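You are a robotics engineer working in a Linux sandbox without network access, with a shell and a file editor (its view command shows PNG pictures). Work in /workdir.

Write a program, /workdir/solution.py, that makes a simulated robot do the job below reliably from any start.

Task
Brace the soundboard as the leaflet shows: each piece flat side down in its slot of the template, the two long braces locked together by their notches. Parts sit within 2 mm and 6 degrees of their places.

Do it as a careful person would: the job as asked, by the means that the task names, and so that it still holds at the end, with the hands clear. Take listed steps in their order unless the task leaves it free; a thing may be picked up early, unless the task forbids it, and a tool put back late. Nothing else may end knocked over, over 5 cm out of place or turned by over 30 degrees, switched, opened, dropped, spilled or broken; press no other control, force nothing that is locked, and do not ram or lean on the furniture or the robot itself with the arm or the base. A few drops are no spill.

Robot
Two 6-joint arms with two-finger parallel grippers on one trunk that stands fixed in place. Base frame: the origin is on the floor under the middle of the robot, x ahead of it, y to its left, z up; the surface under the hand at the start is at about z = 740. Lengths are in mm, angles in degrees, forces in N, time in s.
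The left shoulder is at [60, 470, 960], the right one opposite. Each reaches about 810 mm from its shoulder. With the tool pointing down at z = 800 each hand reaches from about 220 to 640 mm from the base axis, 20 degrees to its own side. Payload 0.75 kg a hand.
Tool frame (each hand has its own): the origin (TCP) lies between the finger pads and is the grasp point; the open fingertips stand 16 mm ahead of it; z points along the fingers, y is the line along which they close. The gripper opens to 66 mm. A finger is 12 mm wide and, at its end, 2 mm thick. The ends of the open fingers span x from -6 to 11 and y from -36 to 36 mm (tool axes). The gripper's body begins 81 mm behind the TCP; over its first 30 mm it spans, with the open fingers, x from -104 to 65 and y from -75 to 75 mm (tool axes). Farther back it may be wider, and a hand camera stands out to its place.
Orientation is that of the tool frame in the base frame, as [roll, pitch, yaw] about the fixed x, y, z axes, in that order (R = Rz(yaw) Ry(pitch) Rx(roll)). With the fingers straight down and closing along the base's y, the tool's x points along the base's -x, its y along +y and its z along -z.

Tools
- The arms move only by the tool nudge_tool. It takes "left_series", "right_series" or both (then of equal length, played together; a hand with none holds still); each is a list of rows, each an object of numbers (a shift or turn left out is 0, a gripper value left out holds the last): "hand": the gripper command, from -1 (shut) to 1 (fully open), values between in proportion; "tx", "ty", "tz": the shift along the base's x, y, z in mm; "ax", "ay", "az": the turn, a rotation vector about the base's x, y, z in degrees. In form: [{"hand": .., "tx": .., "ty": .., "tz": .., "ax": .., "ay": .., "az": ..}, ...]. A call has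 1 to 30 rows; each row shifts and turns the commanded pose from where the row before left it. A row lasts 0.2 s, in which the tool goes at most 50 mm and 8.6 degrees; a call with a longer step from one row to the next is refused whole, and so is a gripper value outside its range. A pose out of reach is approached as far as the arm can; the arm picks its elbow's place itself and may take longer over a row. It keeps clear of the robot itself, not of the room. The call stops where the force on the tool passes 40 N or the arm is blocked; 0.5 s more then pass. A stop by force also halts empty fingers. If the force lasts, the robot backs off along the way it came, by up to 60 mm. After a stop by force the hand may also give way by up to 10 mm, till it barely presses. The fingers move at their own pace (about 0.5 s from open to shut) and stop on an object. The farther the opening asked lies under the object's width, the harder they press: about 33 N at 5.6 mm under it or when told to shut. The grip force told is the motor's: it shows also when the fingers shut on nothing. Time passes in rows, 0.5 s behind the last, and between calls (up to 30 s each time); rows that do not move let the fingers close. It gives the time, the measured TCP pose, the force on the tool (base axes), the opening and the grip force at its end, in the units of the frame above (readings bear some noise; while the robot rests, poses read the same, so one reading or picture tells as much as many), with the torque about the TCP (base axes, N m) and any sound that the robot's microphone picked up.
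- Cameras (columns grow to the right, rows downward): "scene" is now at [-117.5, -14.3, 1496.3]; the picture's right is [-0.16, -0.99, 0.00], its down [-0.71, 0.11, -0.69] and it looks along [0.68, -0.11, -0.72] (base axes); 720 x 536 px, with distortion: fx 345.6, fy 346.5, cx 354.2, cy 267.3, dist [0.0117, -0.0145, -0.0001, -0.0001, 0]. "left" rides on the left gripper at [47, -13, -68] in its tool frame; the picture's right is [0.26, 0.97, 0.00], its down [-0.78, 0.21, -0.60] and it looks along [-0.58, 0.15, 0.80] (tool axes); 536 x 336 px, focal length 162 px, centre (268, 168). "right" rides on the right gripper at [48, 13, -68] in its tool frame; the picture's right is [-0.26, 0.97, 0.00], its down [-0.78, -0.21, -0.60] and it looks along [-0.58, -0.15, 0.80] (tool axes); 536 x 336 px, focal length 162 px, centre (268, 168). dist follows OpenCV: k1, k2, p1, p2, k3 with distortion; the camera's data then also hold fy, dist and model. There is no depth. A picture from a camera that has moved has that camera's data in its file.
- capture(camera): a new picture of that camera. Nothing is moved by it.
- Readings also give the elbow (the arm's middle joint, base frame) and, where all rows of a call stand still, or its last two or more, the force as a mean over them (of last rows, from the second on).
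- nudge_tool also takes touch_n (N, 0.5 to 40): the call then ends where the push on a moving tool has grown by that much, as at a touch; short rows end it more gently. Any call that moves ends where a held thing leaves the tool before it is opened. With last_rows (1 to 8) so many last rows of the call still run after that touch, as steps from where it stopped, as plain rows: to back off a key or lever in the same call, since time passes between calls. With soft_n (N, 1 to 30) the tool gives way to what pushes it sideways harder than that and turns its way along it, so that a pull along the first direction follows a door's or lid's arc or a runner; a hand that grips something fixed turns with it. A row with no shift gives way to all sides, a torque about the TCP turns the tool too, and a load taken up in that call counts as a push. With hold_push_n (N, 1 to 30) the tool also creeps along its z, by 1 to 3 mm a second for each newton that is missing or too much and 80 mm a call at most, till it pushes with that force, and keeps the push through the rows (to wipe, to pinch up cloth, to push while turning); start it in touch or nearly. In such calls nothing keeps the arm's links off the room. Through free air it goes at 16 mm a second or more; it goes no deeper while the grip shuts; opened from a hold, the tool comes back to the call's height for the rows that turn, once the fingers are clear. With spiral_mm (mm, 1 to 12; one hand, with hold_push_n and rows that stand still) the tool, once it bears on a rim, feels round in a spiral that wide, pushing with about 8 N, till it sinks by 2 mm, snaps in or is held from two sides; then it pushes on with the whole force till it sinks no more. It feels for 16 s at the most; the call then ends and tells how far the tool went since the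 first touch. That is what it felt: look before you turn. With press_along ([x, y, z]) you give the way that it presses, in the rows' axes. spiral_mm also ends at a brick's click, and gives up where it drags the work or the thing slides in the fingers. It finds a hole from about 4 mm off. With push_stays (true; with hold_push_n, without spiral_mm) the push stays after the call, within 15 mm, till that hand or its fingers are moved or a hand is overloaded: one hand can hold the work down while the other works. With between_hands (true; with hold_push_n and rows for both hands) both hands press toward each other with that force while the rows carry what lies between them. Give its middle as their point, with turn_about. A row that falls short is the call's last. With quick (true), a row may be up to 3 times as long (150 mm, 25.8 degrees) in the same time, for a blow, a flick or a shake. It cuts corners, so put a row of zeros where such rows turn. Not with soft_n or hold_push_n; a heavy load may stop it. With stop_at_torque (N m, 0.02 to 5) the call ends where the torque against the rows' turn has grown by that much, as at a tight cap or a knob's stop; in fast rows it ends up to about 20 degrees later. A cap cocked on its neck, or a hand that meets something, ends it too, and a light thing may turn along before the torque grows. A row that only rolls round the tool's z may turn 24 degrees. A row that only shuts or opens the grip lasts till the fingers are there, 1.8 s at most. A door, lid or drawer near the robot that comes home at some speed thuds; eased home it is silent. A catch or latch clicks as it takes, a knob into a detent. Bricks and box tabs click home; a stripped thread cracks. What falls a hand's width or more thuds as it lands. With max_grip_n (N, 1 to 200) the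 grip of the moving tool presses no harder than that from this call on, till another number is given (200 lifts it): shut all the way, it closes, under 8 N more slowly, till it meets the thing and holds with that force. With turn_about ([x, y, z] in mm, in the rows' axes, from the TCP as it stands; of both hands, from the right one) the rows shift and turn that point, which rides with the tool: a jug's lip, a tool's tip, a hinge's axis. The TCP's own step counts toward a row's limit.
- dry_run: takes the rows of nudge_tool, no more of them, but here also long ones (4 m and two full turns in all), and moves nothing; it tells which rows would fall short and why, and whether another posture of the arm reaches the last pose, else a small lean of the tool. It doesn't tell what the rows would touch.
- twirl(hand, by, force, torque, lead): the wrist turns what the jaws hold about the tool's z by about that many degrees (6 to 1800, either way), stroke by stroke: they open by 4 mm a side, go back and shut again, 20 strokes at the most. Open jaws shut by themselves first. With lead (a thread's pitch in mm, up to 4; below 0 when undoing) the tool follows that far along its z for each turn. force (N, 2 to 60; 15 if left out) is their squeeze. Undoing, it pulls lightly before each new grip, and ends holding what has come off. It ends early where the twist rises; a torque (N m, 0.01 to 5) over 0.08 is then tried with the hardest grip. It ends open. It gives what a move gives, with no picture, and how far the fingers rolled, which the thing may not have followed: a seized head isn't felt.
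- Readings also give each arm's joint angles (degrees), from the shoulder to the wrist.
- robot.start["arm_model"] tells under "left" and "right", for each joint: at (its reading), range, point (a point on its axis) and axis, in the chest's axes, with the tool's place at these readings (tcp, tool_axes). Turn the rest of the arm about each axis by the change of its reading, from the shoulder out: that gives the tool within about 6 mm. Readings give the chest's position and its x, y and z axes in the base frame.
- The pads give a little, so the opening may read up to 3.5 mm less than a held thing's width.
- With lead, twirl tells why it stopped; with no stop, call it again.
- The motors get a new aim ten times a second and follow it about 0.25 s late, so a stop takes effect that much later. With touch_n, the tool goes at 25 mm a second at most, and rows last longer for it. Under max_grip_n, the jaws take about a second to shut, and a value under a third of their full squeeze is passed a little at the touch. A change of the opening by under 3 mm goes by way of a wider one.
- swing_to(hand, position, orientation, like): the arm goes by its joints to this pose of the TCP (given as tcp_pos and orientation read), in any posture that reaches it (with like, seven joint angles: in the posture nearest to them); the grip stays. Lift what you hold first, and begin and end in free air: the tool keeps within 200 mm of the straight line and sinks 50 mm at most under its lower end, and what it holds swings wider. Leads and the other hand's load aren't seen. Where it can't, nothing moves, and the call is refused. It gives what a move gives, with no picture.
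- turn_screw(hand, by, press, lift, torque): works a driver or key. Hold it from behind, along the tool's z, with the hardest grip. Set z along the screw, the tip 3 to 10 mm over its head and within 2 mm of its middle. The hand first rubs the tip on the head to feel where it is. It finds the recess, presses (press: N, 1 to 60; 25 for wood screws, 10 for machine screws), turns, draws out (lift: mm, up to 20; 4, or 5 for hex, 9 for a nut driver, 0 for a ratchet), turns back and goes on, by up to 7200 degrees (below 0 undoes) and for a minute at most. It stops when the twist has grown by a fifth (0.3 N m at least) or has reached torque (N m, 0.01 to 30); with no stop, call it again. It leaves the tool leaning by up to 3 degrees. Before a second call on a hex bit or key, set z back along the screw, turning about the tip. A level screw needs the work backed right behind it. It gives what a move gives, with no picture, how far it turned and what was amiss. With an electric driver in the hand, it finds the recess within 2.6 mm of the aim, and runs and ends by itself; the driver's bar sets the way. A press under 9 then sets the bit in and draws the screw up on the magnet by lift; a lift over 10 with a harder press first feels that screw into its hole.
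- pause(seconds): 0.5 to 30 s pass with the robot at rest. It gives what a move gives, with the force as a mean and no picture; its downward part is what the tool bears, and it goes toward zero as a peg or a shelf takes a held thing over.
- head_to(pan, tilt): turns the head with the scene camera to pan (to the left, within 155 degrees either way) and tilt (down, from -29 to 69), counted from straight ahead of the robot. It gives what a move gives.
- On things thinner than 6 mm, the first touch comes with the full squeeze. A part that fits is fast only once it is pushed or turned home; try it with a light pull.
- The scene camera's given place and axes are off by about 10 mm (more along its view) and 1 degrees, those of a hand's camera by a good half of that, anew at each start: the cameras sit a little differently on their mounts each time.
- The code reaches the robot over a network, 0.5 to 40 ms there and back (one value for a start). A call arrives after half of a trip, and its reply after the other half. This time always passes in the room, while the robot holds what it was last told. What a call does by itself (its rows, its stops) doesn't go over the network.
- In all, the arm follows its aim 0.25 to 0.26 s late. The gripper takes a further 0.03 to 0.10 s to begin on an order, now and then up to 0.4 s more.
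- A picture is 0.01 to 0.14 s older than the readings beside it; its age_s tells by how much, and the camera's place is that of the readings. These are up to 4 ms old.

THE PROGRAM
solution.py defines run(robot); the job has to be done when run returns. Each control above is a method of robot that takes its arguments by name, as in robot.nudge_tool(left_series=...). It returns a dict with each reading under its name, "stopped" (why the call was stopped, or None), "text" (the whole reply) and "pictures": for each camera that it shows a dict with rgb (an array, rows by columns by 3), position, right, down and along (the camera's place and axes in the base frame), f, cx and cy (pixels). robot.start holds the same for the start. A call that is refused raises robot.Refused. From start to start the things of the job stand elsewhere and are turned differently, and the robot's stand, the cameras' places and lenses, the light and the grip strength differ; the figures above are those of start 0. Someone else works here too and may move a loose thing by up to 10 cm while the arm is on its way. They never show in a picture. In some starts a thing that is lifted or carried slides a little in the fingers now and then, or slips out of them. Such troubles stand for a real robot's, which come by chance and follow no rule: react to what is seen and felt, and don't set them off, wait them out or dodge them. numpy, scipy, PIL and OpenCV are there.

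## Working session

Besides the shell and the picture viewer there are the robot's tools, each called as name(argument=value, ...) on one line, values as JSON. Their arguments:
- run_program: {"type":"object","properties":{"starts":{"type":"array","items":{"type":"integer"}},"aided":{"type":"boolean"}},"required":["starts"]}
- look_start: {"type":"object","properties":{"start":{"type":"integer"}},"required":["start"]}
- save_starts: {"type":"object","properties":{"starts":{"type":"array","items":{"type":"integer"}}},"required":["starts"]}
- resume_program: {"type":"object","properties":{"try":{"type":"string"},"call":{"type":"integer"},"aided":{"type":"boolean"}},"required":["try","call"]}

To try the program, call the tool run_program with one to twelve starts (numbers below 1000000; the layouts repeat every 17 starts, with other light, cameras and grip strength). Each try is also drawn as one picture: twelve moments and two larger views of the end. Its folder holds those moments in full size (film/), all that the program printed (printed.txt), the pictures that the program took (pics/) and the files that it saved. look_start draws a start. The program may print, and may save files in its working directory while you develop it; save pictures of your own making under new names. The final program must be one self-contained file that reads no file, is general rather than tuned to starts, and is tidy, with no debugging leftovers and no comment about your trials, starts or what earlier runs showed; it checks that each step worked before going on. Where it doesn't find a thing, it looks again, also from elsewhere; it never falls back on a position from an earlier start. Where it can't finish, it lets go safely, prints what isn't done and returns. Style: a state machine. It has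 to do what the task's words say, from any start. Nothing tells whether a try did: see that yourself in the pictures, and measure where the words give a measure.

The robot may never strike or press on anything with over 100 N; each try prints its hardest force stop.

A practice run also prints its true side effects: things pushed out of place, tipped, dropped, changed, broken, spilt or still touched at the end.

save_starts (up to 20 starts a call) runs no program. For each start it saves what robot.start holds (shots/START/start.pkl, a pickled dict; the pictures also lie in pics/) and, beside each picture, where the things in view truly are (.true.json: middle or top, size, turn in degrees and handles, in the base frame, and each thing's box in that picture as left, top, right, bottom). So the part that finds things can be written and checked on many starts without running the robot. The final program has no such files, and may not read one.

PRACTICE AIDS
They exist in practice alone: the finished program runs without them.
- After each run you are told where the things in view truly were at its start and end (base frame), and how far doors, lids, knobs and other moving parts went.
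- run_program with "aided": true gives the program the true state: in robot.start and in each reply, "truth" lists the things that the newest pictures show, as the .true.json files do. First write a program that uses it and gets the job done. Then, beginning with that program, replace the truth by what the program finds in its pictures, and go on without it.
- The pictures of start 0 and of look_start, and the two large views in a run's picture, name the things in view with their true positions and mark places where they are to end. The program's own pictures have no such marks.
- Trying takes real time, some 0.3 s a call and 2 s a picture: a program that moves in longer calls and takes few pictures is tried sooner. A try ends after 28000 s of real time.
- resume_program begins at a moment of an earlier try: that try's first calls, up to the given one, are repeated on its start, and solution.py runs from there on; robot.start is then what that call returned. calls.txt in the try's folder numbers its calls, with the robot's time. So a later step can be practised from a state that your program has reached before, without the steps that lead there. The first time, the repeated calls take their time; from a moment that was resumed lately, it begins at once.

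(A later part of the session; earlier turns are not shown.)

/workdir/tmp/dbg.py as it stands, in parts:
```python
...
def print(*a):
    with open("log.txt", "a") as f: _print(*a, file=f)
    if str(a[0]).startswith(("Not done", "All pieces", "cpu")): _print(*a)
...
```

```bash
cd /workdir; cat src/l_job.py; cat tmp/build.sh; cat tmp/sb.sh
```

```text
# ----------------------------------------------------------------------------
# The job, as a state machine: each state does one step and names the next
# ----------------------------------------------------------------------------

MOST_EFFORT = 24
MOST_ATTEMPTS = 4
MOST_PRESSES = 2
MOST_MENDS = 4
GLANCES = ((0, 50), (-25, 45), (25, 45), (0, 35))


class Job:
    def __init__(self, robot):
        self.rig = Rig(robot)
        self.piece = self.move = self.touching = self.goal = None
        self.effort = self.attempts = self.presses = self.mends = 0
        self.shunned, self.lost = [], []

    def run(self):
        state = self.prepare
        while state:
            try:
                state = state()
            except (Trouble, np.linalg.LinAlgError) as trouble:
                print(f"Setback: {trouble}")
                self.effort += 1
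                if isinstance(trouble, Lost) and self.piece in self.rig.standing():
                    self.forget(self.piece)
                state = self.recover if self.effort < MOST_EFFORT + 6 else None
        print("Not done: " + ", ".join(self.open_slots()) if self.open_slots() else "All pieces are in their slots.")

    def open_slots(self):
        return [name for name in SLOTS if all(piece.slot != name for piece in self.rig.pieces)]

    def forget(self, piece):
        self.rig.pieces.remove(piece)
        self.lost.append(piece)

    def note(self, piece):
        self.rig.pieces.append(piece)
        piece.handled = piece.tumbled = any(lost.handled and lost.kind == piece.kind for lost in self.lost)

    def unexplained(self):
        places = self.rig.ground.places()
        for piece in self.rig.pieces:
            places = beside(piece, places)
        return places

    def missing(self):
        kinds = Counter(kind for kind, *_ in SLOTS.values()) - Counter(piece.kind for piece in self.rig.pieces)
        return list(kinds.elements())

    def take_stock(self):
        for piece in survey(self.rig.scene, self.missing(), self.unexplained()):
            if all(norm((piece.pose - lost.pose)[:2, 3]) > 12 for lost in self.lost):
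                self.note(piece)

    def pinned(self):
        """Whether the piece is the notched brace, with the lapped one lying across it."""
        lapped = self.rig.long_brace("down")
        return (self.piece.shape.notch == "up" and lapped is not None
                and norm(apply(self.piece.pose - lapped.pose, (NOTCH_AT, 0, 0))) < 20)

    def stays(self, piece, views):
        """Whether a piece still lies well in its slot; if not, it is the next to be seen to."""
        slot, piece.slot = piece.slot, None
        others, self.piece = self.piece, piece
        if seated(self.rig, piece, piece.pose, views, 5.5):
            piece.slot, self.piece = slot, others
            return True
        print(f"Setback: the {piece.kind} has left its slot")
        self.mends, self.presses = self.mends + 1, 0
        return False

    # The states

    def prepare(self):
        rig = self.rig
        if not rig.look_over_bench():
            pan, tilt = GLANCES[self.effort % len(GLANCES)]
            rig.call("head_to", pan=pan, tilt=tilt)
            raise Trouble("the template doesn't show")
        self.take_stock()
        for arm in rig.arms:
            rig.calibrate(arm)
        return self.survey

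    def survey(self):
        self.piece = None
        self.rig.look_over_bench()
        self.take_stock()
        return self.choose if self.open_slots() else self.review

    def choose(self):
        """Of the pieces for the next slot, one that has been moved already, or else the handiest."""
        rig, slot = self.rig, self.open_slots()[0]
        pieces = [piece for piece in rig.pieces if piece.kind == SLOTS[slot][0] and not piece.slot]
        if not pieces or (SLOTS[slot][0] in self.missing() and any(piece.handled for piece in self.lost)):
            return self.search
        pieces = [piece for piece in pieces if piece.handled] or pieces
        self.piece = min(pieces, key=lambda piece: Planner(rig, piece, slot).best()[0]) if pieces[1:] else pieces[0]
        return self.examine

    def search(self):
        kind, found = SLOTS[self.open_slots()[0]][0], list(heaps(self.unexplained()))
        if self.lost:
            found.sort(key=lambda places: np.linalg.norm(places - self.lost[-1].pose[:3, 3], axis=1).min())
        for places in found:
            x, y = np.linalg.eigh(np.cov(places[:, :2].T))[1][:, 1]
            piece = Piece(kind, flat_pose(*places.mean(0), np.arctan2(y, x) / DEG))
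            if hunt(self.rig, piece, places):
                self.note(piece)
                self.piece, self.lost = piece, [lost for lost in self.lost if not lost.handled]
                return self.identify
        self.effort += 6
        raise Trouble(f"the {kind} isn't to be found")

    def examine(self):
        rig, piece = self.rig, self.piece
        as_thought = not (piece.shape.thin or piece.tumbled) and examine(rig, piece)
        if not as_thought and not hunt(rig, piece, rig.ground.about(piece.pose[:3, 3], 28)):
            raise Lost(piece)
        return self.identify

    def identify(self):
        if self.piece.shape.notch and not any(piece.told_apart for piece in self.rig.pieces):
            tell_apart(self.rig, self.piece)
        return self.plan if self.piece.kind == SLOTS[self.open_slots()[0]][0] else self.choose

    def plan(self):
        self.effort += 1
        if self.effort > MOST_EFFORT or self.mends > MOST_MENDS:
            return self.finish
        rig, piece = self.rig, self.piece
        for piece.shape, piece.pose in piece.aspects(shoulder(rig.nearest(piece.pose[:3, 3]).side)):
            planner = Planner(rig, piece, self.open_slots()[0], self.shunned)
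            self.touching, self.move = planner.touching(), planner.best()[1]
            if self.touching or self.move:
                break
        topples = piece.shape.small and abs(roll_of(piece.pose)) < 10
        if self.touching and not (self.move and (topples or self.presses >= MOST_PRESSES)):
            return self.press
        if self.pinned():
            self.piece = rig.long_brace("down")
            self.piece.slot, self.move = None, Planner(rig, self.piece, self.piece.kind).aside()
        if not self.move:
            self.forget(self.piece)
            raise Trouble(f"no hand can bring the {self.piece.kind} to its slot")
        return self.take

    def press(self):
        self.presses += 1
        self.goal = self.touching[0]
        press_home(self.rig, self.piece, *self.touching)
        return self.check

    def take(self):
        self.shunned.append(self.move.grip)
        take(self.rig, self.piece, self.move)
        self.shunned.pop()
        self.piece.handled, self.attempts, self.presses = True, 0, 0
        return self.carry

    def carry(self):
        self.goal = self.move.goal
        return {End.SLOT: self.insert, End.STOP: self.set_down, End.OTHER_HAND: self.hand_over}[self.move.end]

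    def hand_over(self):
        self.move = hand_over(self.rig, self.move, self.open_slots()[0])
        return self.carry

    def set_down(self):
        set_down(self.rig, self.move)
        return self.survey

    def insert(self):
        self.attempts += 1
        Insertion(self.rig, self.move, self.attempts - 1).run()
        return self.check

    def check(self):
        rig, piece = self.rig, self.piece
        views = [rig.look(arm) for arm in rig.arms]
        if not seated(rig, piece, self.goal, views, 5.5 if self.presses else 3.5):
            print(f"Setback: the {piece.kind} isn't seated")
            if piece.shape.thin and not self.presses:
                self.shunned.append(self.move.grip)
            if piece.shape.notch == "down":
                self.stays(rig.long_brace("up"), piece.views)
            return self.plan
        piece.slot, troubled = self.open_slots()[0], self.effort > 4
        self.effort, self.presses, self.shunned, self.lost = 0, 0, [], []
        return self.review if troubled else self.survey

    def review(self):
        """Make sure that nothing has been knocked out of its slot."""
        rig = self.rig
        views = [view for arm in rig.arms for view in rig.tour(arm, OVERVIEWS)]
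        if not all(self.stays(piece, views) for slot in SLOTS for piece in rig.pieces if piece.slot == slot):
            return self.plan
        return self.survey if self.open_slots() else self.finish

    def recover(self):
        """Lift the hands off the work, and go on from what they hold."""
        rig = self.rig
        for arm in sorted(rig.arms, key=lambda arm: not arm.load):
            if arm.load and not arm.grips():
                arm.load.pose = arm.pose @ arm.hold
                self.forget(arm.load)
                arm.load = None
            if not arm.load and arm.reading("grasp_force") > 5:
                arm.set_fingers(arm.opening + 7)
            if arm.pose[2, 3] < FLOOR_Z + 45:
                arm.rise(22)
            if not arm.load:
                arm.set_fingers(FULLY_OPEN)
        if any(arm.load for arm in rig.arms):
            again = self.move.end is End.SLOT and self.attempts < MOST_ATTEMPTS and self.effort < MOST_EFFORT
            return self.insert if again else self.put_aside
        if self.effort > MOST_EFFORT:
            return self.finish
        return self.survey if all(arm.fingertips for arm in rig.arms) else self.prepare

    def put_aside(self):
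        """Set down a piece that doesn't go in from this grip; at worst, right where it is."""
        rig, arm = self.rig, self.move.grip.arm
        self.shunned.append(self.move.grip)
        move = self.move.end is not End.STOP and Planner(rig, self.piece, self.open_slots()[0], self.shunned).aside(self.move)
        if not move:
            pose, relief = arm.pose @ arm.hold, rig.relief()
            pose = flat_pose(*pose[:3, 3], yaw_of(pose))
            height = relief.over(relief.known, apply(pose, self.piece.shape.bulk)).min()
            move = self.move._replace(end=End.STOP, goal=raised(pose, -height))
        self.move = move
        return self.set_down

    def finish(self):
        self.effort = max(self.effort, MOST_EFFORT + 1)
        for arm in self.rig.arms:
            self.rig.park(arm)
        return None


def run(robot):
    Job(robot).run()
cd /workdir; cat src/*.py tmp/dbg.py > solution.py; python -c "import solution"
for r in /workdir/runs/$1*; do echo "== $(basename $r)"; grep -E "^(TAKE|Setback|STOP|PRESS|SOUND|NOTE [dh])" $r/log.txt | awk '/^TAKE/{t=$0; sub(/ t [0-9.]+ cpu.*/,"",t); sub(/ askew \[0. 0. 0.\]/,"",t); sub(/ h [0-9.]+ open [0-9]+/,"",t); gsub(/\.[0-9]/,"",t); gsub(/ +/," ",t); p=0; if(t~/FALLEN|STOP/ && t!~/lapped|plate/){print substr(t,6,170); p=1}; next} /forced drop/{next} {if(!p){print substr(t,6,170); p=1} print "      " substr($0,1,90)}' | uniq -c | sed -E 's/^ +1 //; s/ along / a/; s/ heading / h/; s/ pitch / p/; s/Setback: //; s/ finger brace//; s/ +/ /g'; done
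```

```bash
cd /workdir; ls runs | tail -12; bash tmp/sb.sh 028_start205 | tail -20; bash tmp/sb.sh 028_start206 | tail -20; cat tmp/dbg.py | head -120
```

```text
028_start204
028_start205
028_start206
028_start207
028_start208
028_start210
028_start212
028_start213
028_start215
028_start216
028_start218
028_start220
== 028_start205
flat neck brace [ 338 -478 753] yaw 3 tilt 0 right a-10 h0 p0 -> flat neck brace lean 0 call 462
 NOTE drop flat neck brace roll 0 [ 364. -463. 783.] call 474
thick cross bar [ 400. -617 740. ] yaw 142 tilt 0 right a0 h180 p0 -> thick cross bar lean 0 call 524
 NOTE drop thick cross bar roll 45 [ 454. -520. 784.] call 533
thick cross bar FALLEN [ 457 -510 743] yaw -15 tilt 6 right a36 h0 p0 askew [ 3. -0. -0.] -> OTHER_HAND [450. 0. 860.] lean 0 call 546
 NOTE handed over left -12 0 10 STOP call 568
 the thick cross bar isn't where it should be
 21 swing_to was refused: it found no way there; nothing moved
short tone bar FALLEN [306 134 741] yaw -71 tilt 1 left a-24 h180 p-12 -> OTHER_HAND [400. 0. 860.] lean 0 call 306
 NOTE handed over right 24 180 10 STOP call 330
finger brace [ 518 -438 739] yaw 73 tilt 0 right a0 h0 p10 -> far upper lean 0 call 483
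 NOTE drop far upper roll 0 [ 557. -223. 795.] call 492
finger brace FALLEN top side [ 551 -223 757] yaw 89 tilt 31 right a-4 h0 p20 askew [14. -0. -5.] -> STOP [313. -8. 740.] lean 0 call 506
 no hand can bring the to its slot
finger brace FALLEN [312 -6 738] yaw 90 tilt 1 right a-4 h0 p10 askew [-1. -0. 0.] -> STOP [312. -88. 740.] lean 0 call 551
finger brace FALLEN [311 -85 738] yaw 90 tilt 0 left a0 h270 p41 -> STOP [322. -8. 740.] lean 76 call 582
 STOP 597 swing_to stopped (left hand): the arm was blocked (hand on the robot's body); the
 the left arm stopped (left hand): the arm was blocked (hand on the robot's body);
 STOP 600 swing_to stopped (left hand): the arm was blocked (hand on the robot's body); the
 the left arm stopped (left hand): the arm was blocked (hand on the robot's body);
 STOP 603 swing_to stopped (left hand): the arm was blocked (hand on the robot's body); the
 the left arm stopped (left hand): the arm was blocked (hand on the robot's body);
 STOP 606 swing_to stopped (left hand): the arm was blocked (hand on the robot's body); the
 the left arm stopped (left hand): the arm was blocked (hand on the robot's body);
 STOP 609 swing_to stopped (left hand): the arm was blocked (hand on the robot's body); the
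 the left arm stopped (left hand): the arm was blocked (hand on the robot's body);
 swing_to was refused: it found no way there; nothing moved
 17 the left arm finds no way


import pickle, time
np.set_printoptions(precision=2, suppress=True, linewidth=220)
LOG = []; CALLS = []
_print = print
def print(*a):
    with open("log.txt", "a") as f: _print(*a, file=f)
    if str(a[0]).startswith(("Not done", "All pieces", "cpu")): _print(*a)
def debug(tag, rig, arm, goal):
    print("  %-8s" % tag, offset(goal, arm.pose @ arm.hold if arm.load else arm.pose), "F", np.array(arm.reading("contact_force")), "open", arm.opening, "call", NCALL[0])
def debug_check(piece, fit, goal, sideways, heights):
    print("  CHECK", piece.kind, "side %.1f" % sideways, heights, "blur %.2f" % piece.shape.blur(fit.spread), "share %.2f" % fit.share, len(fit.views), offset(goal, fit.pose))
NCALL = [0]; JOB = []
def label(piece): return piece.kind + " FALLEN" * piece.shape.fallen + "".join(" side" if p.fallen else " top" for p in piece.shape.postures) * (piece.shape.postures != [piece.shape.plain])
class Spy:
    def __init__(self, robot): self._r = robot
    def __getattr__(self, name):
        v = getattr(self._r, name)
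        if name in ("start", "Refused"): return v
        def f(**kw):
            NCALL[0] += 1; r = v(**kw)
            if r.get("stopped"): print("STOP", NCALL[0], name, r["stopped"][:90], [(r[s + "_joint angles"], r[s + "_contact_force"]) for s in SIDE if s in r["stopped"]])
            elif "sound" in r.get("text", "").lower() or "thud" in r.get("text", ""): print("SOUND", NCALL[0], [l for l in r["text"].split("\n") if "sound" in l.lower() or "thud" in l])
            return r
        return f
_measure = measure
NPIC = [0]
def draw(fit, tag):
    ims = []
    for v in fit.views:
        k = 3; px = v.project(apply(fit.pose, fit.shape.points)); c = np.clip(np.median(px, 0), [110, 70], v.size - [110, 70]).astype(int)
        if fit.shape.length > 100: k = 1.25; im = v.raw; o = np.zeros(2)
        else: im = v.raw[c[1] - 70:c[1] + 70, c[0] - 110:c[0] + 110]; o = c - [110, 70]
        im = cv2.resize(np.uint8(im[..., ::-1]), None, fx=k, fy=k, interpolation=cv2.INTER_CUBIC)
        for p in (px - o) * k: cv2.circle(im, (int(p[0]), int(p[1])), 0, (255, 0, 0), -1)
        im = cv2.resize(im, (660, 420)); cv2.putText(im, "%s %s %.2f" % (tag, v.name, fit.share), (3, 16), 0, .5, (0, 255, 255), 1); ims.append(im)
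    NPIC[0] += 1; cv2.imwrite("fit%03d.jpg" % NPIC[0], np.hstack(ims[-4:]))
def measure(rig, piece, views, expected, spread):
    for v in views:
        if not hasattr(v, "u8"): v.u8, v.hid = cv2.imencode(".jpg", np.uint8(v.raw), [cv2.IMWRITE_JPEG_QUALITY, 98, cv2.IMWRITE_JPEG_SAMPLING_FACTOR, cv2.IMWRITE_JPEG_SAMPLING_FACTOR_444])[1], cv2.imencode(".png", np.uint8(v.hidden > 0))[1]
    LOG.append(dict(kind=piece.kind, label=label(piece), way=getattr(piece.shape, "way", 0), expected=expected, spread=spread, others=[(o.kind, o.pose) for o in rig.standing(piece)], T=rig.template.pose,
                    views=[dict(name=v.name, raw=v.u8, pose=v.pose, spread=v.spread, hidden=v.hid, located=v.located, f=v.focal[0], c=v.centre) for v in views]))
    fit = _measure(rig, piece, views, expected, spread)
    draw(fit, piece.kind)
    print("  fit%03d" % NPIC[0], label(piece), offset(expected, fit.pose), "sd", np.sqrt(np.diag(fit.spread)), "hits", [len(h) for h in fit.hits], fit.shown, "share %.2f strain %.0f" % (fit.share, fit.strain), [int(v.located) for v in views])
    return fit
_take = take
def take(rig, piece, move):
    g = move.grip
    print("TAKE", label(piece), piece.pose[:3, 3].round(1), "yaw %.0f tilt %.0f" % (yaw_of(piece.pose), np.arccos(piece.pose[2, 2]) / DEG), g.arm.side, "along", g.along, "heading", g.heading, "pitch", g.pitch, "h %.1f" % g.tip[2], "open", move.approach.opening, "askew", offset(g.pose, move.approach.tool)[3:].round(), "->", (JOB[0].open_slots()[0] if move.end is End.SLOT else "%s %s" % (move.end.name, move.goal[:3, 3].round())), "lean", move.lean, "call", NCALL[0], "t", rig.reading["clock"], "cpu %.0f wall %.0f" % (time.process_time(), time.time() - T0))
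    return _take(rig, piece, move)
_nc = notch_contrasts
def notch_contrasts(view, pose):
    r = _nc(view, pose); print("  notch test", np.array(r)); return r
T0 = time.time()
ONLY = None
if ONLY:
    Job.open_slots = lambda self: [n for n in ONLY if all(p.slot != n for p in self.rig.pieces)]
    _choose = Job.choose
    def choose(self):
        far = [p for p in self.rig.pieces if p.pose[0, 3] > 740 and p.kind == "finger brace"]
        if far: self.piece = far[0]; return self.examine
        return _choose(self)
    Job.choose = choose
_press_home = press_home
def press_home(rig, piece, goal, arm, touch):
    print("PRESS", piece.kind, arm.side, touch.spot, offset(goal, piece.pose), "call", NCALL[0])
    return _press_home(rig, piece, goal, arm, touch)
def run(robot):
    try: JOB.append(Job(Spy(robot))); JOB[0].run()
    except Exception:
        import traceback; print("CRASH", traceback.format_exc()); raise
    finally: pickle.dump(LOG, open("log.pkl", "wb")); print("cpu %.0f wall %.0f" % (time.process_time(), time.time() - T0))
```

```bash
cd /workdir; cat tmp/exp8.py
```

```text
RNG = [None]; DROPS = {}
_carry = Job.carry
def carry(self):
    slot = self.open_slots()[0]
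    if DROPS.get(slot) and self.move.end is not End.OTHER_HAND:
        DROPS[slot] -= 1
        rig, arm, rng = self.rig, self.move.grip.arm, RNG[0]
        rig.park(rig.other(arm))
        path = rig.route(arm, raised(self.move.goal @ inverse(arm.hold), 22), rig.relief())
        if path:
            cut = int(len(path) * rng.uniform(0.3, 0.95))
            arm.move(path[:cut])
            roll = rng.choice([0, 35, -35, 45, -45]) * (not self.piece.shape.thin)
            for r in (roll, -roll, 0):
                pose = raised(arm.pose @ arm.hold @ turn("x", r) @ inverse(arm.hold), 6)
                if arm.joints(pose, 0) is not None: break
            arm.glide(pose)
            print("NOTE drop", slot, "roll", r, (arm.pose @ arm.hold)[:3, 3].round(), "call", NCALL[0])
            arm.set_fingers(66)
            raise Trouble("forced drop")
    return _carry(self)
Job.carry = carry
_hand_over = hand_over
def hand_over(rig, move, slot):
    new = _hand_over(rig, move, slot); g = new.grip
    print("NOTE handed over", g.arm.side, g.along, g.heading, g.pitch, new.end.name, "call", NCALL[0])
    return new
_run = run
def run(robot):
    rng = RNG[0] = np.random.default_rng(int(robot.start["pictures"]["scene"]["rgb"].sum()))
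    if ONLY:
        ONLY[:] = [["notched long brace", "short tone bar"], ["notched long brace", "lapped long brace"], ["long tone bar", "thick cross bar"], ["long tone bar", "near lower finger brace"], ["short tone bar", "flat neck brace"]][rng.integers(5)]
        DROPS.update({name: 1 for name in ONLY})
    else:
        DROPS.update({name: 1 for name in rng.choice(list(SLOTS), 2, replace=False)})
    print("NOTE", DROPS)
    _run(robot)
```

```bash
cd /workdir; ls runs/028_start205; grep -n "" runs/028_start205/log.txt | tail -42 | cut -c1-210 | uniq -f1 | head -24; grep -nE "^ *5(7|8|9)[0-9]|^ *60[0-9]" runs/028_start205/calls.txt | cut -c1-260 | sed -n 1,26p
```

```text
calls.txt
film
film.png
fit001.jpg
fit002.jpg
fit003.jpg
fit004.jpg
fit005.jpg
fit006.jpg
fit007.jpg
fit008.jpg
fit009.jpg
fit010.jpg
fit011.jpg
fit012.jpg
fit013.jpg
fit014.jpg
fit015.jpg
fit016.jpg
fit017.jpg
fit018.jpg
fit019.jpg
fit020.jpg
fit021.jpg
fit022.jpg
fit023.jpg
fit024.jpg
fit025.jpg
fit026.jpg
fit027.jpg
fit028.jpg
fit029.jpg
fit030.jpg
fit031.jpg
fit032.jpg
fit033.jpg
fit034.jpg
fit035.jpg
fit036.jpg
fit037.jpg
fit038.jpg
fit039.jpg
fit040.jpg
fit041.jpg
fit042.jpg
fit043.jpg
fit044.jpg
fit045.jpg
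fit046.jpg
fit047.jpg
fit048.jpg
fit049.jpg
fit050.jpg
fit051.jpg
fit052.jpg
fit053.jpg
fit054.jpg
fit055.jpg
fit056.jpg
fit057.jpg
fit058.jpg
fit059.jpg
fit060.jpg
fit061.jpg
fit062.jpg
fit063.jpg
fit064.jpg
fit065.jpg
fit066.jpg
fit067.jpg
fit068.jpg
fit069.jpg
fit070.jpg
fit071.jpg
fit072.jpg
fit073.jpg
fit074.jpg
fit075.jpg
fit076.jpg
fit077.jpg
fit078.jpg
fit079.jpg
fit080.jpg
fit081.jpg
fit082.jpg
fit083.jpg
fit084.jpg
fit085.jpg
fit086.jpg
fit087.jpg
fit088.jpg
fit089.jpg
fit090.jpg
fit091.jpg
fit092.jpg
fit093.jpg
fit094.jpg
fit095.jpg
fit096.jpg
fit097.jpg
fit098.jpg
fit099.jpg
fit100.jpg
fit101.jpg
fit102.jpg
fit103.jpg
fit104.jpg
fit105.jpg
fit106.jpg
fit107.jpg
fit108.jpg
fit109.jpg
fit110.jpg
fit111.jpg
fit112.jpg
fit113.jpg
fit114.jpg
fit115.jpg
fit116.jpg
fit117.jpg
log.pkl
log.txt
pics
printed.txt
solution.py
241:NOTE handed over left -12 0 10 STOP call 568
242:  down     [ 0.36 -0.03 -1.43 -0.02 -0.01  0.16] F [-2.2  3.   2.7] open 10.2 call 574
243:  opened   [ 0.97  0.41 -1.53  0.17 -0.22  0.18] F [ 0.3 -2.4 -1.2] open 15.7 call 576
244:  fit103 thick cross bar [ 0.14 -1.56  0.32 -6.85 -0.2   0.11] sd [0.79 0.76 0.73 0.39 0.27 0.19] hits [180, 176, 0] [180, 176, 180] share 0.66 strain 3 [0, 0, 0]
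245:  fit104 thick cross bar [-0.31 -0.77  0.47 -3.21 -0.17  0.09] sd [0.79 0.76 0.73 0.39 0.27 0.19] hits [180, 176, 0] [180, 176, 180] share 0.66 strain 2 [0, 0, 0]
246:  fit105 thick cross bar [-0.87  0.51  0.36  3.16 -0.38 -0.49] sd [0.79 0.76 0.73 0.39 0.27 0.19] hits [180, 176, 0] [180, 176, 180] share 0.66 strain 2 [0, 0, 0]
247:  fit106 thick cross bar [ -4.25  -6.38   3.06 -26.29  -0.2    0.61] sd [1.72 0.97 1.28 0.76 0.38 0.24] hits [99, 46, 0] [180, 120, 144] share 0.33 strain 24 [0, 0, 0]
248:  fit107 thick cross bar FALLEN [0.27 2.13 0.75 9.46 0.35 0.12] sd [1.11 1.31 1.19 1.22 0.58 0.76] hits [122, 0, 0] [186, 0, 186] share 0.33 strain 2 [0, 0, 0]
249:  fit108 thick cross bar FALLEN [ 2.16 -2.53 -1.09 -8.08  0.83 -0.05] sd [1.05 0.84 0.93 1.57 0.35 0.2 ] hits [113, 48, 0] [186, 183, 186] share 0.29 strain 3 [0, 0, 0]
250:  fit109 thick cross bar FALLEN [ -0.8   -4.15  -0.74 -13.5   -0.63  -0.45] sd [0.91 0.86 0.9  1.67 0.35 0.2 ] hits [123, 38, 0] [186, 186, 186] share 0.29 strain 5 [0, 0, 0]
251:  fit110 thick cross bar FALLEN [-0.27 12.56  3.84 63.47 -1.75  0.35] sd [1.18 1.2  1.13 0.87 0.6  0.88] hits [0, 143, 0] [0, 186, 0] share 0.77 strain 75 [0, 0, 0]
252:  fit111 thick cross bar FALLEN [ 0.91  3.57 -1.38  8.03 -0.17  0.08] sd [0.95 1.04 0.86 2.12 0.33 0.21] hits [84, 43, 0] [180, 180, 180] share 0.24 strain 7 [0, 0, 0]
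253:  fit112 thick cross bar FALLEN [-2.05 -4.67 -4.4   1.7   9.27 -4.57] sd [0.79 1.1  1.36 2.2  0.39 0.2 ] hits [98, 99, 0] [180, 180, 180] share 0.36 strain 9 [0, 0, 0]
254:  fit113 thick cross bar FALLEN [-0.66  6.99 -7.17 13.59 -0.49  0.61] sd [0.81 1.55 1.05 3.91 0.64 0.37] hits [15, 107, 0] [180, 180, 0] share 0.34 strain 11 [0, 0, 0]
255:  fit114 thick cross bar FALLEN [ 0.7  -1.07 -2.5  -8.46 -0.55  0.59] sd [0.95 1.02 0.88 2.07 0.34 0.2 ] hits [66, 106, 0] [180, 178, 180] share 0.32 strain 18 [0, 0, 0]
256:  fit115 thick cross bar FALLEN top side [-0.16 -1.93 -1.41 -0.07  0.39 -0.45] sd [0.8  0.82 0.78 1.   0.24 0.35] hits [91, 52, 0] [190, 175, 186] share 0.26 strain 4 [0, 0, 0]
257:  fit116 thick cross bar FALLEN top side [-1.59  4.66  2.3   0.39  0.39  0.21] sd [1.58 1.19 0.86 0.75 0.24 0.38] hits [99, 60, 0] [180, 123, 130] share 0.37 strain 16 [0, 0, 0]
258:  fit117 thick cross bar FALLEN top side [-0.01 -1.31 -0.27 -0.15  1.12 -1.79] sd [1.05 0.93 1.14 1.11 0.31 0.42] hits [124, 3, 0] [196, 174, 180] share 0.23 strain 3 [0, 0, 0]
259:Setback: the thick cross bar isn't where it should be
260:Setback: swing_to was refused: it found no way there; nothing moved
281:Not done: thick cross bar
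282:cpu 148 wall 1582
570:570 1226.8 s nudge_tool
571:571 1226.8 s capture
572:572 1228.4 s nudge_tool
573:573 1229.2 s swing_to
574:574 1232.2 s nudge_tool
575:575 1233.1 s nudge_tool
576:576 1235.3 s nudge_tool
577:577 1237.5 s nudge_tool
578:578 1238.8 s nudge_tool
579:579 1245.4 s nudge_tool
580:580 1246.3 s nudge_tool
581:581 1246.4 s capture
582:582 1252.8 s nudge_tool
583:583 1252.8 s capture
584:584 1259.5 s nudge_tool
585:585 1259.5 s capture
586:586 1266.4 s nudge_tool
587:587 1271.7 s nudge_tool
588:588 1271.8 s capture
589:589 1280.0 s nudge_tool
590:590 1281.2 s nudge_tool
591:591 1287.7 s nudge_tool
592:592 1287.8 s capture
593:593 1296.1 s nudge_tool
594:594 1296.1 s capture
595:595 1302.7 s nudge_tool
```

```bash
cd /workdir; grep -E "^STOP" runs/028_start206/log.txt | cut -c1-260 | head -3; grep -E "^ *(59[3-9]|61[0-2])" runs/028_start206/calls.txt | cut -c1-300 | head -12; grep -rh "robot's body" runs/0*/log.txt | cut -c1-200 | sort | uniq -c | head; grep -n "def body_parts" -A32 src/c_view.py
```

```text
STOP 597 swing_to stopped (left hand): the arm was blocked (hand on the robot's body); the commanded pose is [([73.7, 42.4, 0.0, 81.7, -42.4, 52.7, -47.5], [0.3, 0.0, 2.3])]
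STOP 600 swing_to stopped (left hand): the arm was blocked (hand on the robot's body); the commanded pose is [([73.6, 53.7, 0.0, 58.8, -33.6, 74.2, -66.8], [1.6, -2.5, 3.6])]
STOP 603 swing_to stopped (left hand): the arm was blocked (hand on the robot's body); the commanded pose is [([73.5, 58.2, 0.0, 50.0, -31.6, 79.5, -71.2], [2.0, -2.2, 2.5])]
593 1365.5 s nudge_tool
594 1367.8 s nudge_tool
595 1368.5 s swing_to
596 1369.6 s nudge_tool
597 1372.6 s nudge_tool
598 1373.3 s swing_to
599 1374.4 s nudge_tool
610 1391.4 s nudge_tool
611 1392.5 s nudge_tool
612 1393.7 s nudge_tool
      1 STOP 597 swing_to stopped (left hand): the arm was blocked (hand on the robot's body); the commanded pose is [([73.7, 42.4, 0.0, 81.7, -42.4, 52.7, -47.5], [0.3, 0.0, 2.3])]
      1 STOP 600 swing_to stopped (left hand): the arm was blocked (hand on the robot's body); the commanded pose is [([73.6, 53.7, 0.0, 58.8, -33.6, 74.2, -66.8], [1.6, -2.5, 3.6])]
      1 STOP 603 swing_to stopped (left hand): the arm was blocked (hand on the robot's body); the commanded pose is [([73.5, 58.2, 0.0, 50.0, -31.6, 79.5, -71.2], [2.0, -2.2, 2.5])]
      1 STOP 606 swing_to stopped (left hand): the arm was blocked (hand on the robot's body); the commanded pose is [([73.7, 61.2, 0.0, 44.2, -31.4, 82.0, -72.4], [1.7, -1.4, 2.3])]
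      1 STOP 609 swing_to stopped (left hand): the arm was blocked (hand on the robot's body); the commanded pose is [([73.9, 64.9, 0.0, 36.7, -31.1, 85.2, -74.5], [0.1, 1.4, 2.8])]
      5 Setback: the left arm stopped (left hand): the arm was blocked (hand on the robot's body); the commanded pose is now the measured one
```

View /workdir/runs/028_start205/film.png

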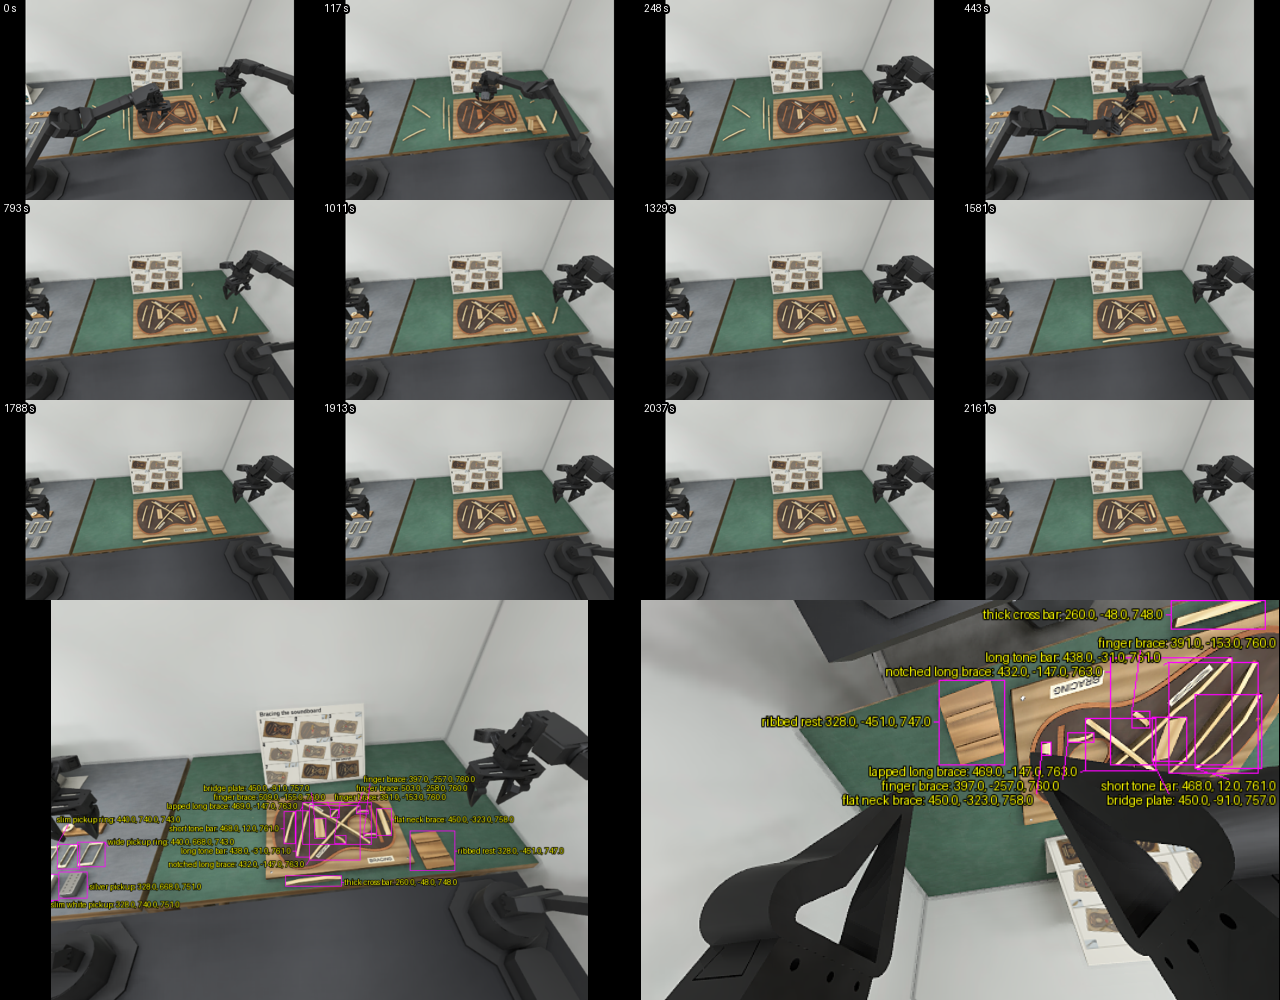

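View /workdir/runs/028_start205/fit103.jpg

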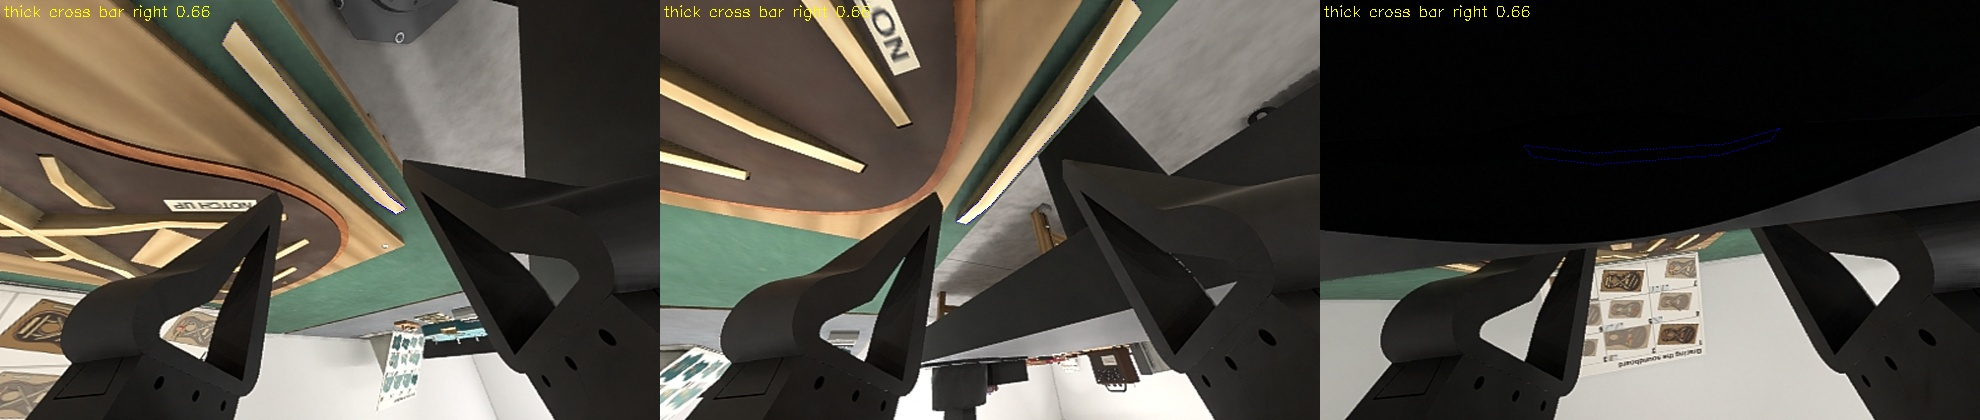

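```bash
cd /workdir; tail -30 runs/028_start205/calls.txt | tr '\n' ';'; ls runs/028_start205/pics | tail -8; ls runs/028_start206/film
```

```text
836 2069.0 s nudge_tool;837 2075.6 s nudge_tool;838 2077.5 s nudge_tool;839 2078.5 s swing_to;840 2078.5 s capture;841 2086.9 s nudge_tool;842 2086.9 s capture;843 2093.5 s nudge_tool;844 2093.5 s capture;845 2100.5 s nudge_tool;846 2107.0 s nudge_tool;847 2108.3 s nudge_tool;848 2109.5 s nudge_tool;849 2110.7 s nudge_tool;850 2117.2 s nudge_tool;851 2119.2 s nudge_tool;852 2120.2 s swing_to;853 2120.2 s capture;854 2128.4 s nudge_tool;855 2128.5 s capture;856 2135.1 s nudge_tool;857 2135.1 s capture;858 2141.9 s nudge_tool;859 2148.4 s nudge_tool;860 2149.6 s nudge_tool;861 2150.7 s nudge_tool;862 2151.9 s nudge_tool;863 2158.4 s nudge_tool;864 2160.4 s nudge_tool;865 2161.4 s swing_to;907_right.json
907_right.png
917_scene.json
917_scene.png
919_right.json
919_right.png
921_right.json
921_right.png
00_0s.png
01_77s.png
02_141s.png
03_206s.png
04_305s.png
05_426s.png
06_628s.png
07_791s.png
08_948s.png
09_1063s.png
10_1227s.png
11_1410s.png
```

```bash
cd /workdir; ls runs/028_start205/pics | grep -E "^(58[0-9]|59[0-9]|6[0-1][0-9]).*png" | tr '\n' ' '; cat runs/028_start205/pics/917_scene.json | head -c 600; python - <<'E'
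import cv2, numpy as np
d='runs/028_start205/pics/'
a=cv2.imread(d+'917_scene.png')
b=[cv2.imread(d+n+'_right.png') for n in ('907','919','921')]
g=lambda im: np.uint8(255*(im/255.)**0.6)
top=np.zeros((536+336,536*3,3),np.uint8); top[:536,:720]=g(a); top[536:]=np.hstack([g(x) for x in b])
import glob
f=sorted(glob.glob('runs/028_start206/film/*'))[-1]; c=cv2.imread(f); print(c.shape); c=cv2.resize(c,(720,536)); top[:536,720:1440]=g(c)
cv2.imwrite('tmp/v.png',top)
E
```

```text
581_scene.png 583_right.png 585_right.png 589_right.png 592_right.png 600_right.png 603_left.png 615_left.png {"position": [-117.1, -9.4, 1495.8], "right": [-0.1045, -0.9945, 0.0], "down": [-0.7222, 0.0759, -0.6875], "along": [0.6837, -0.0718, -0.7262], "f": 358.9, "cx": 354.2, "cy": 267.3, "fy": 359.8, "dist": [0.0117, -0.0145, -0.0001, -0.0001, 0], "model": "radial", "age_s": 0.111}(400, 640, 3)
```

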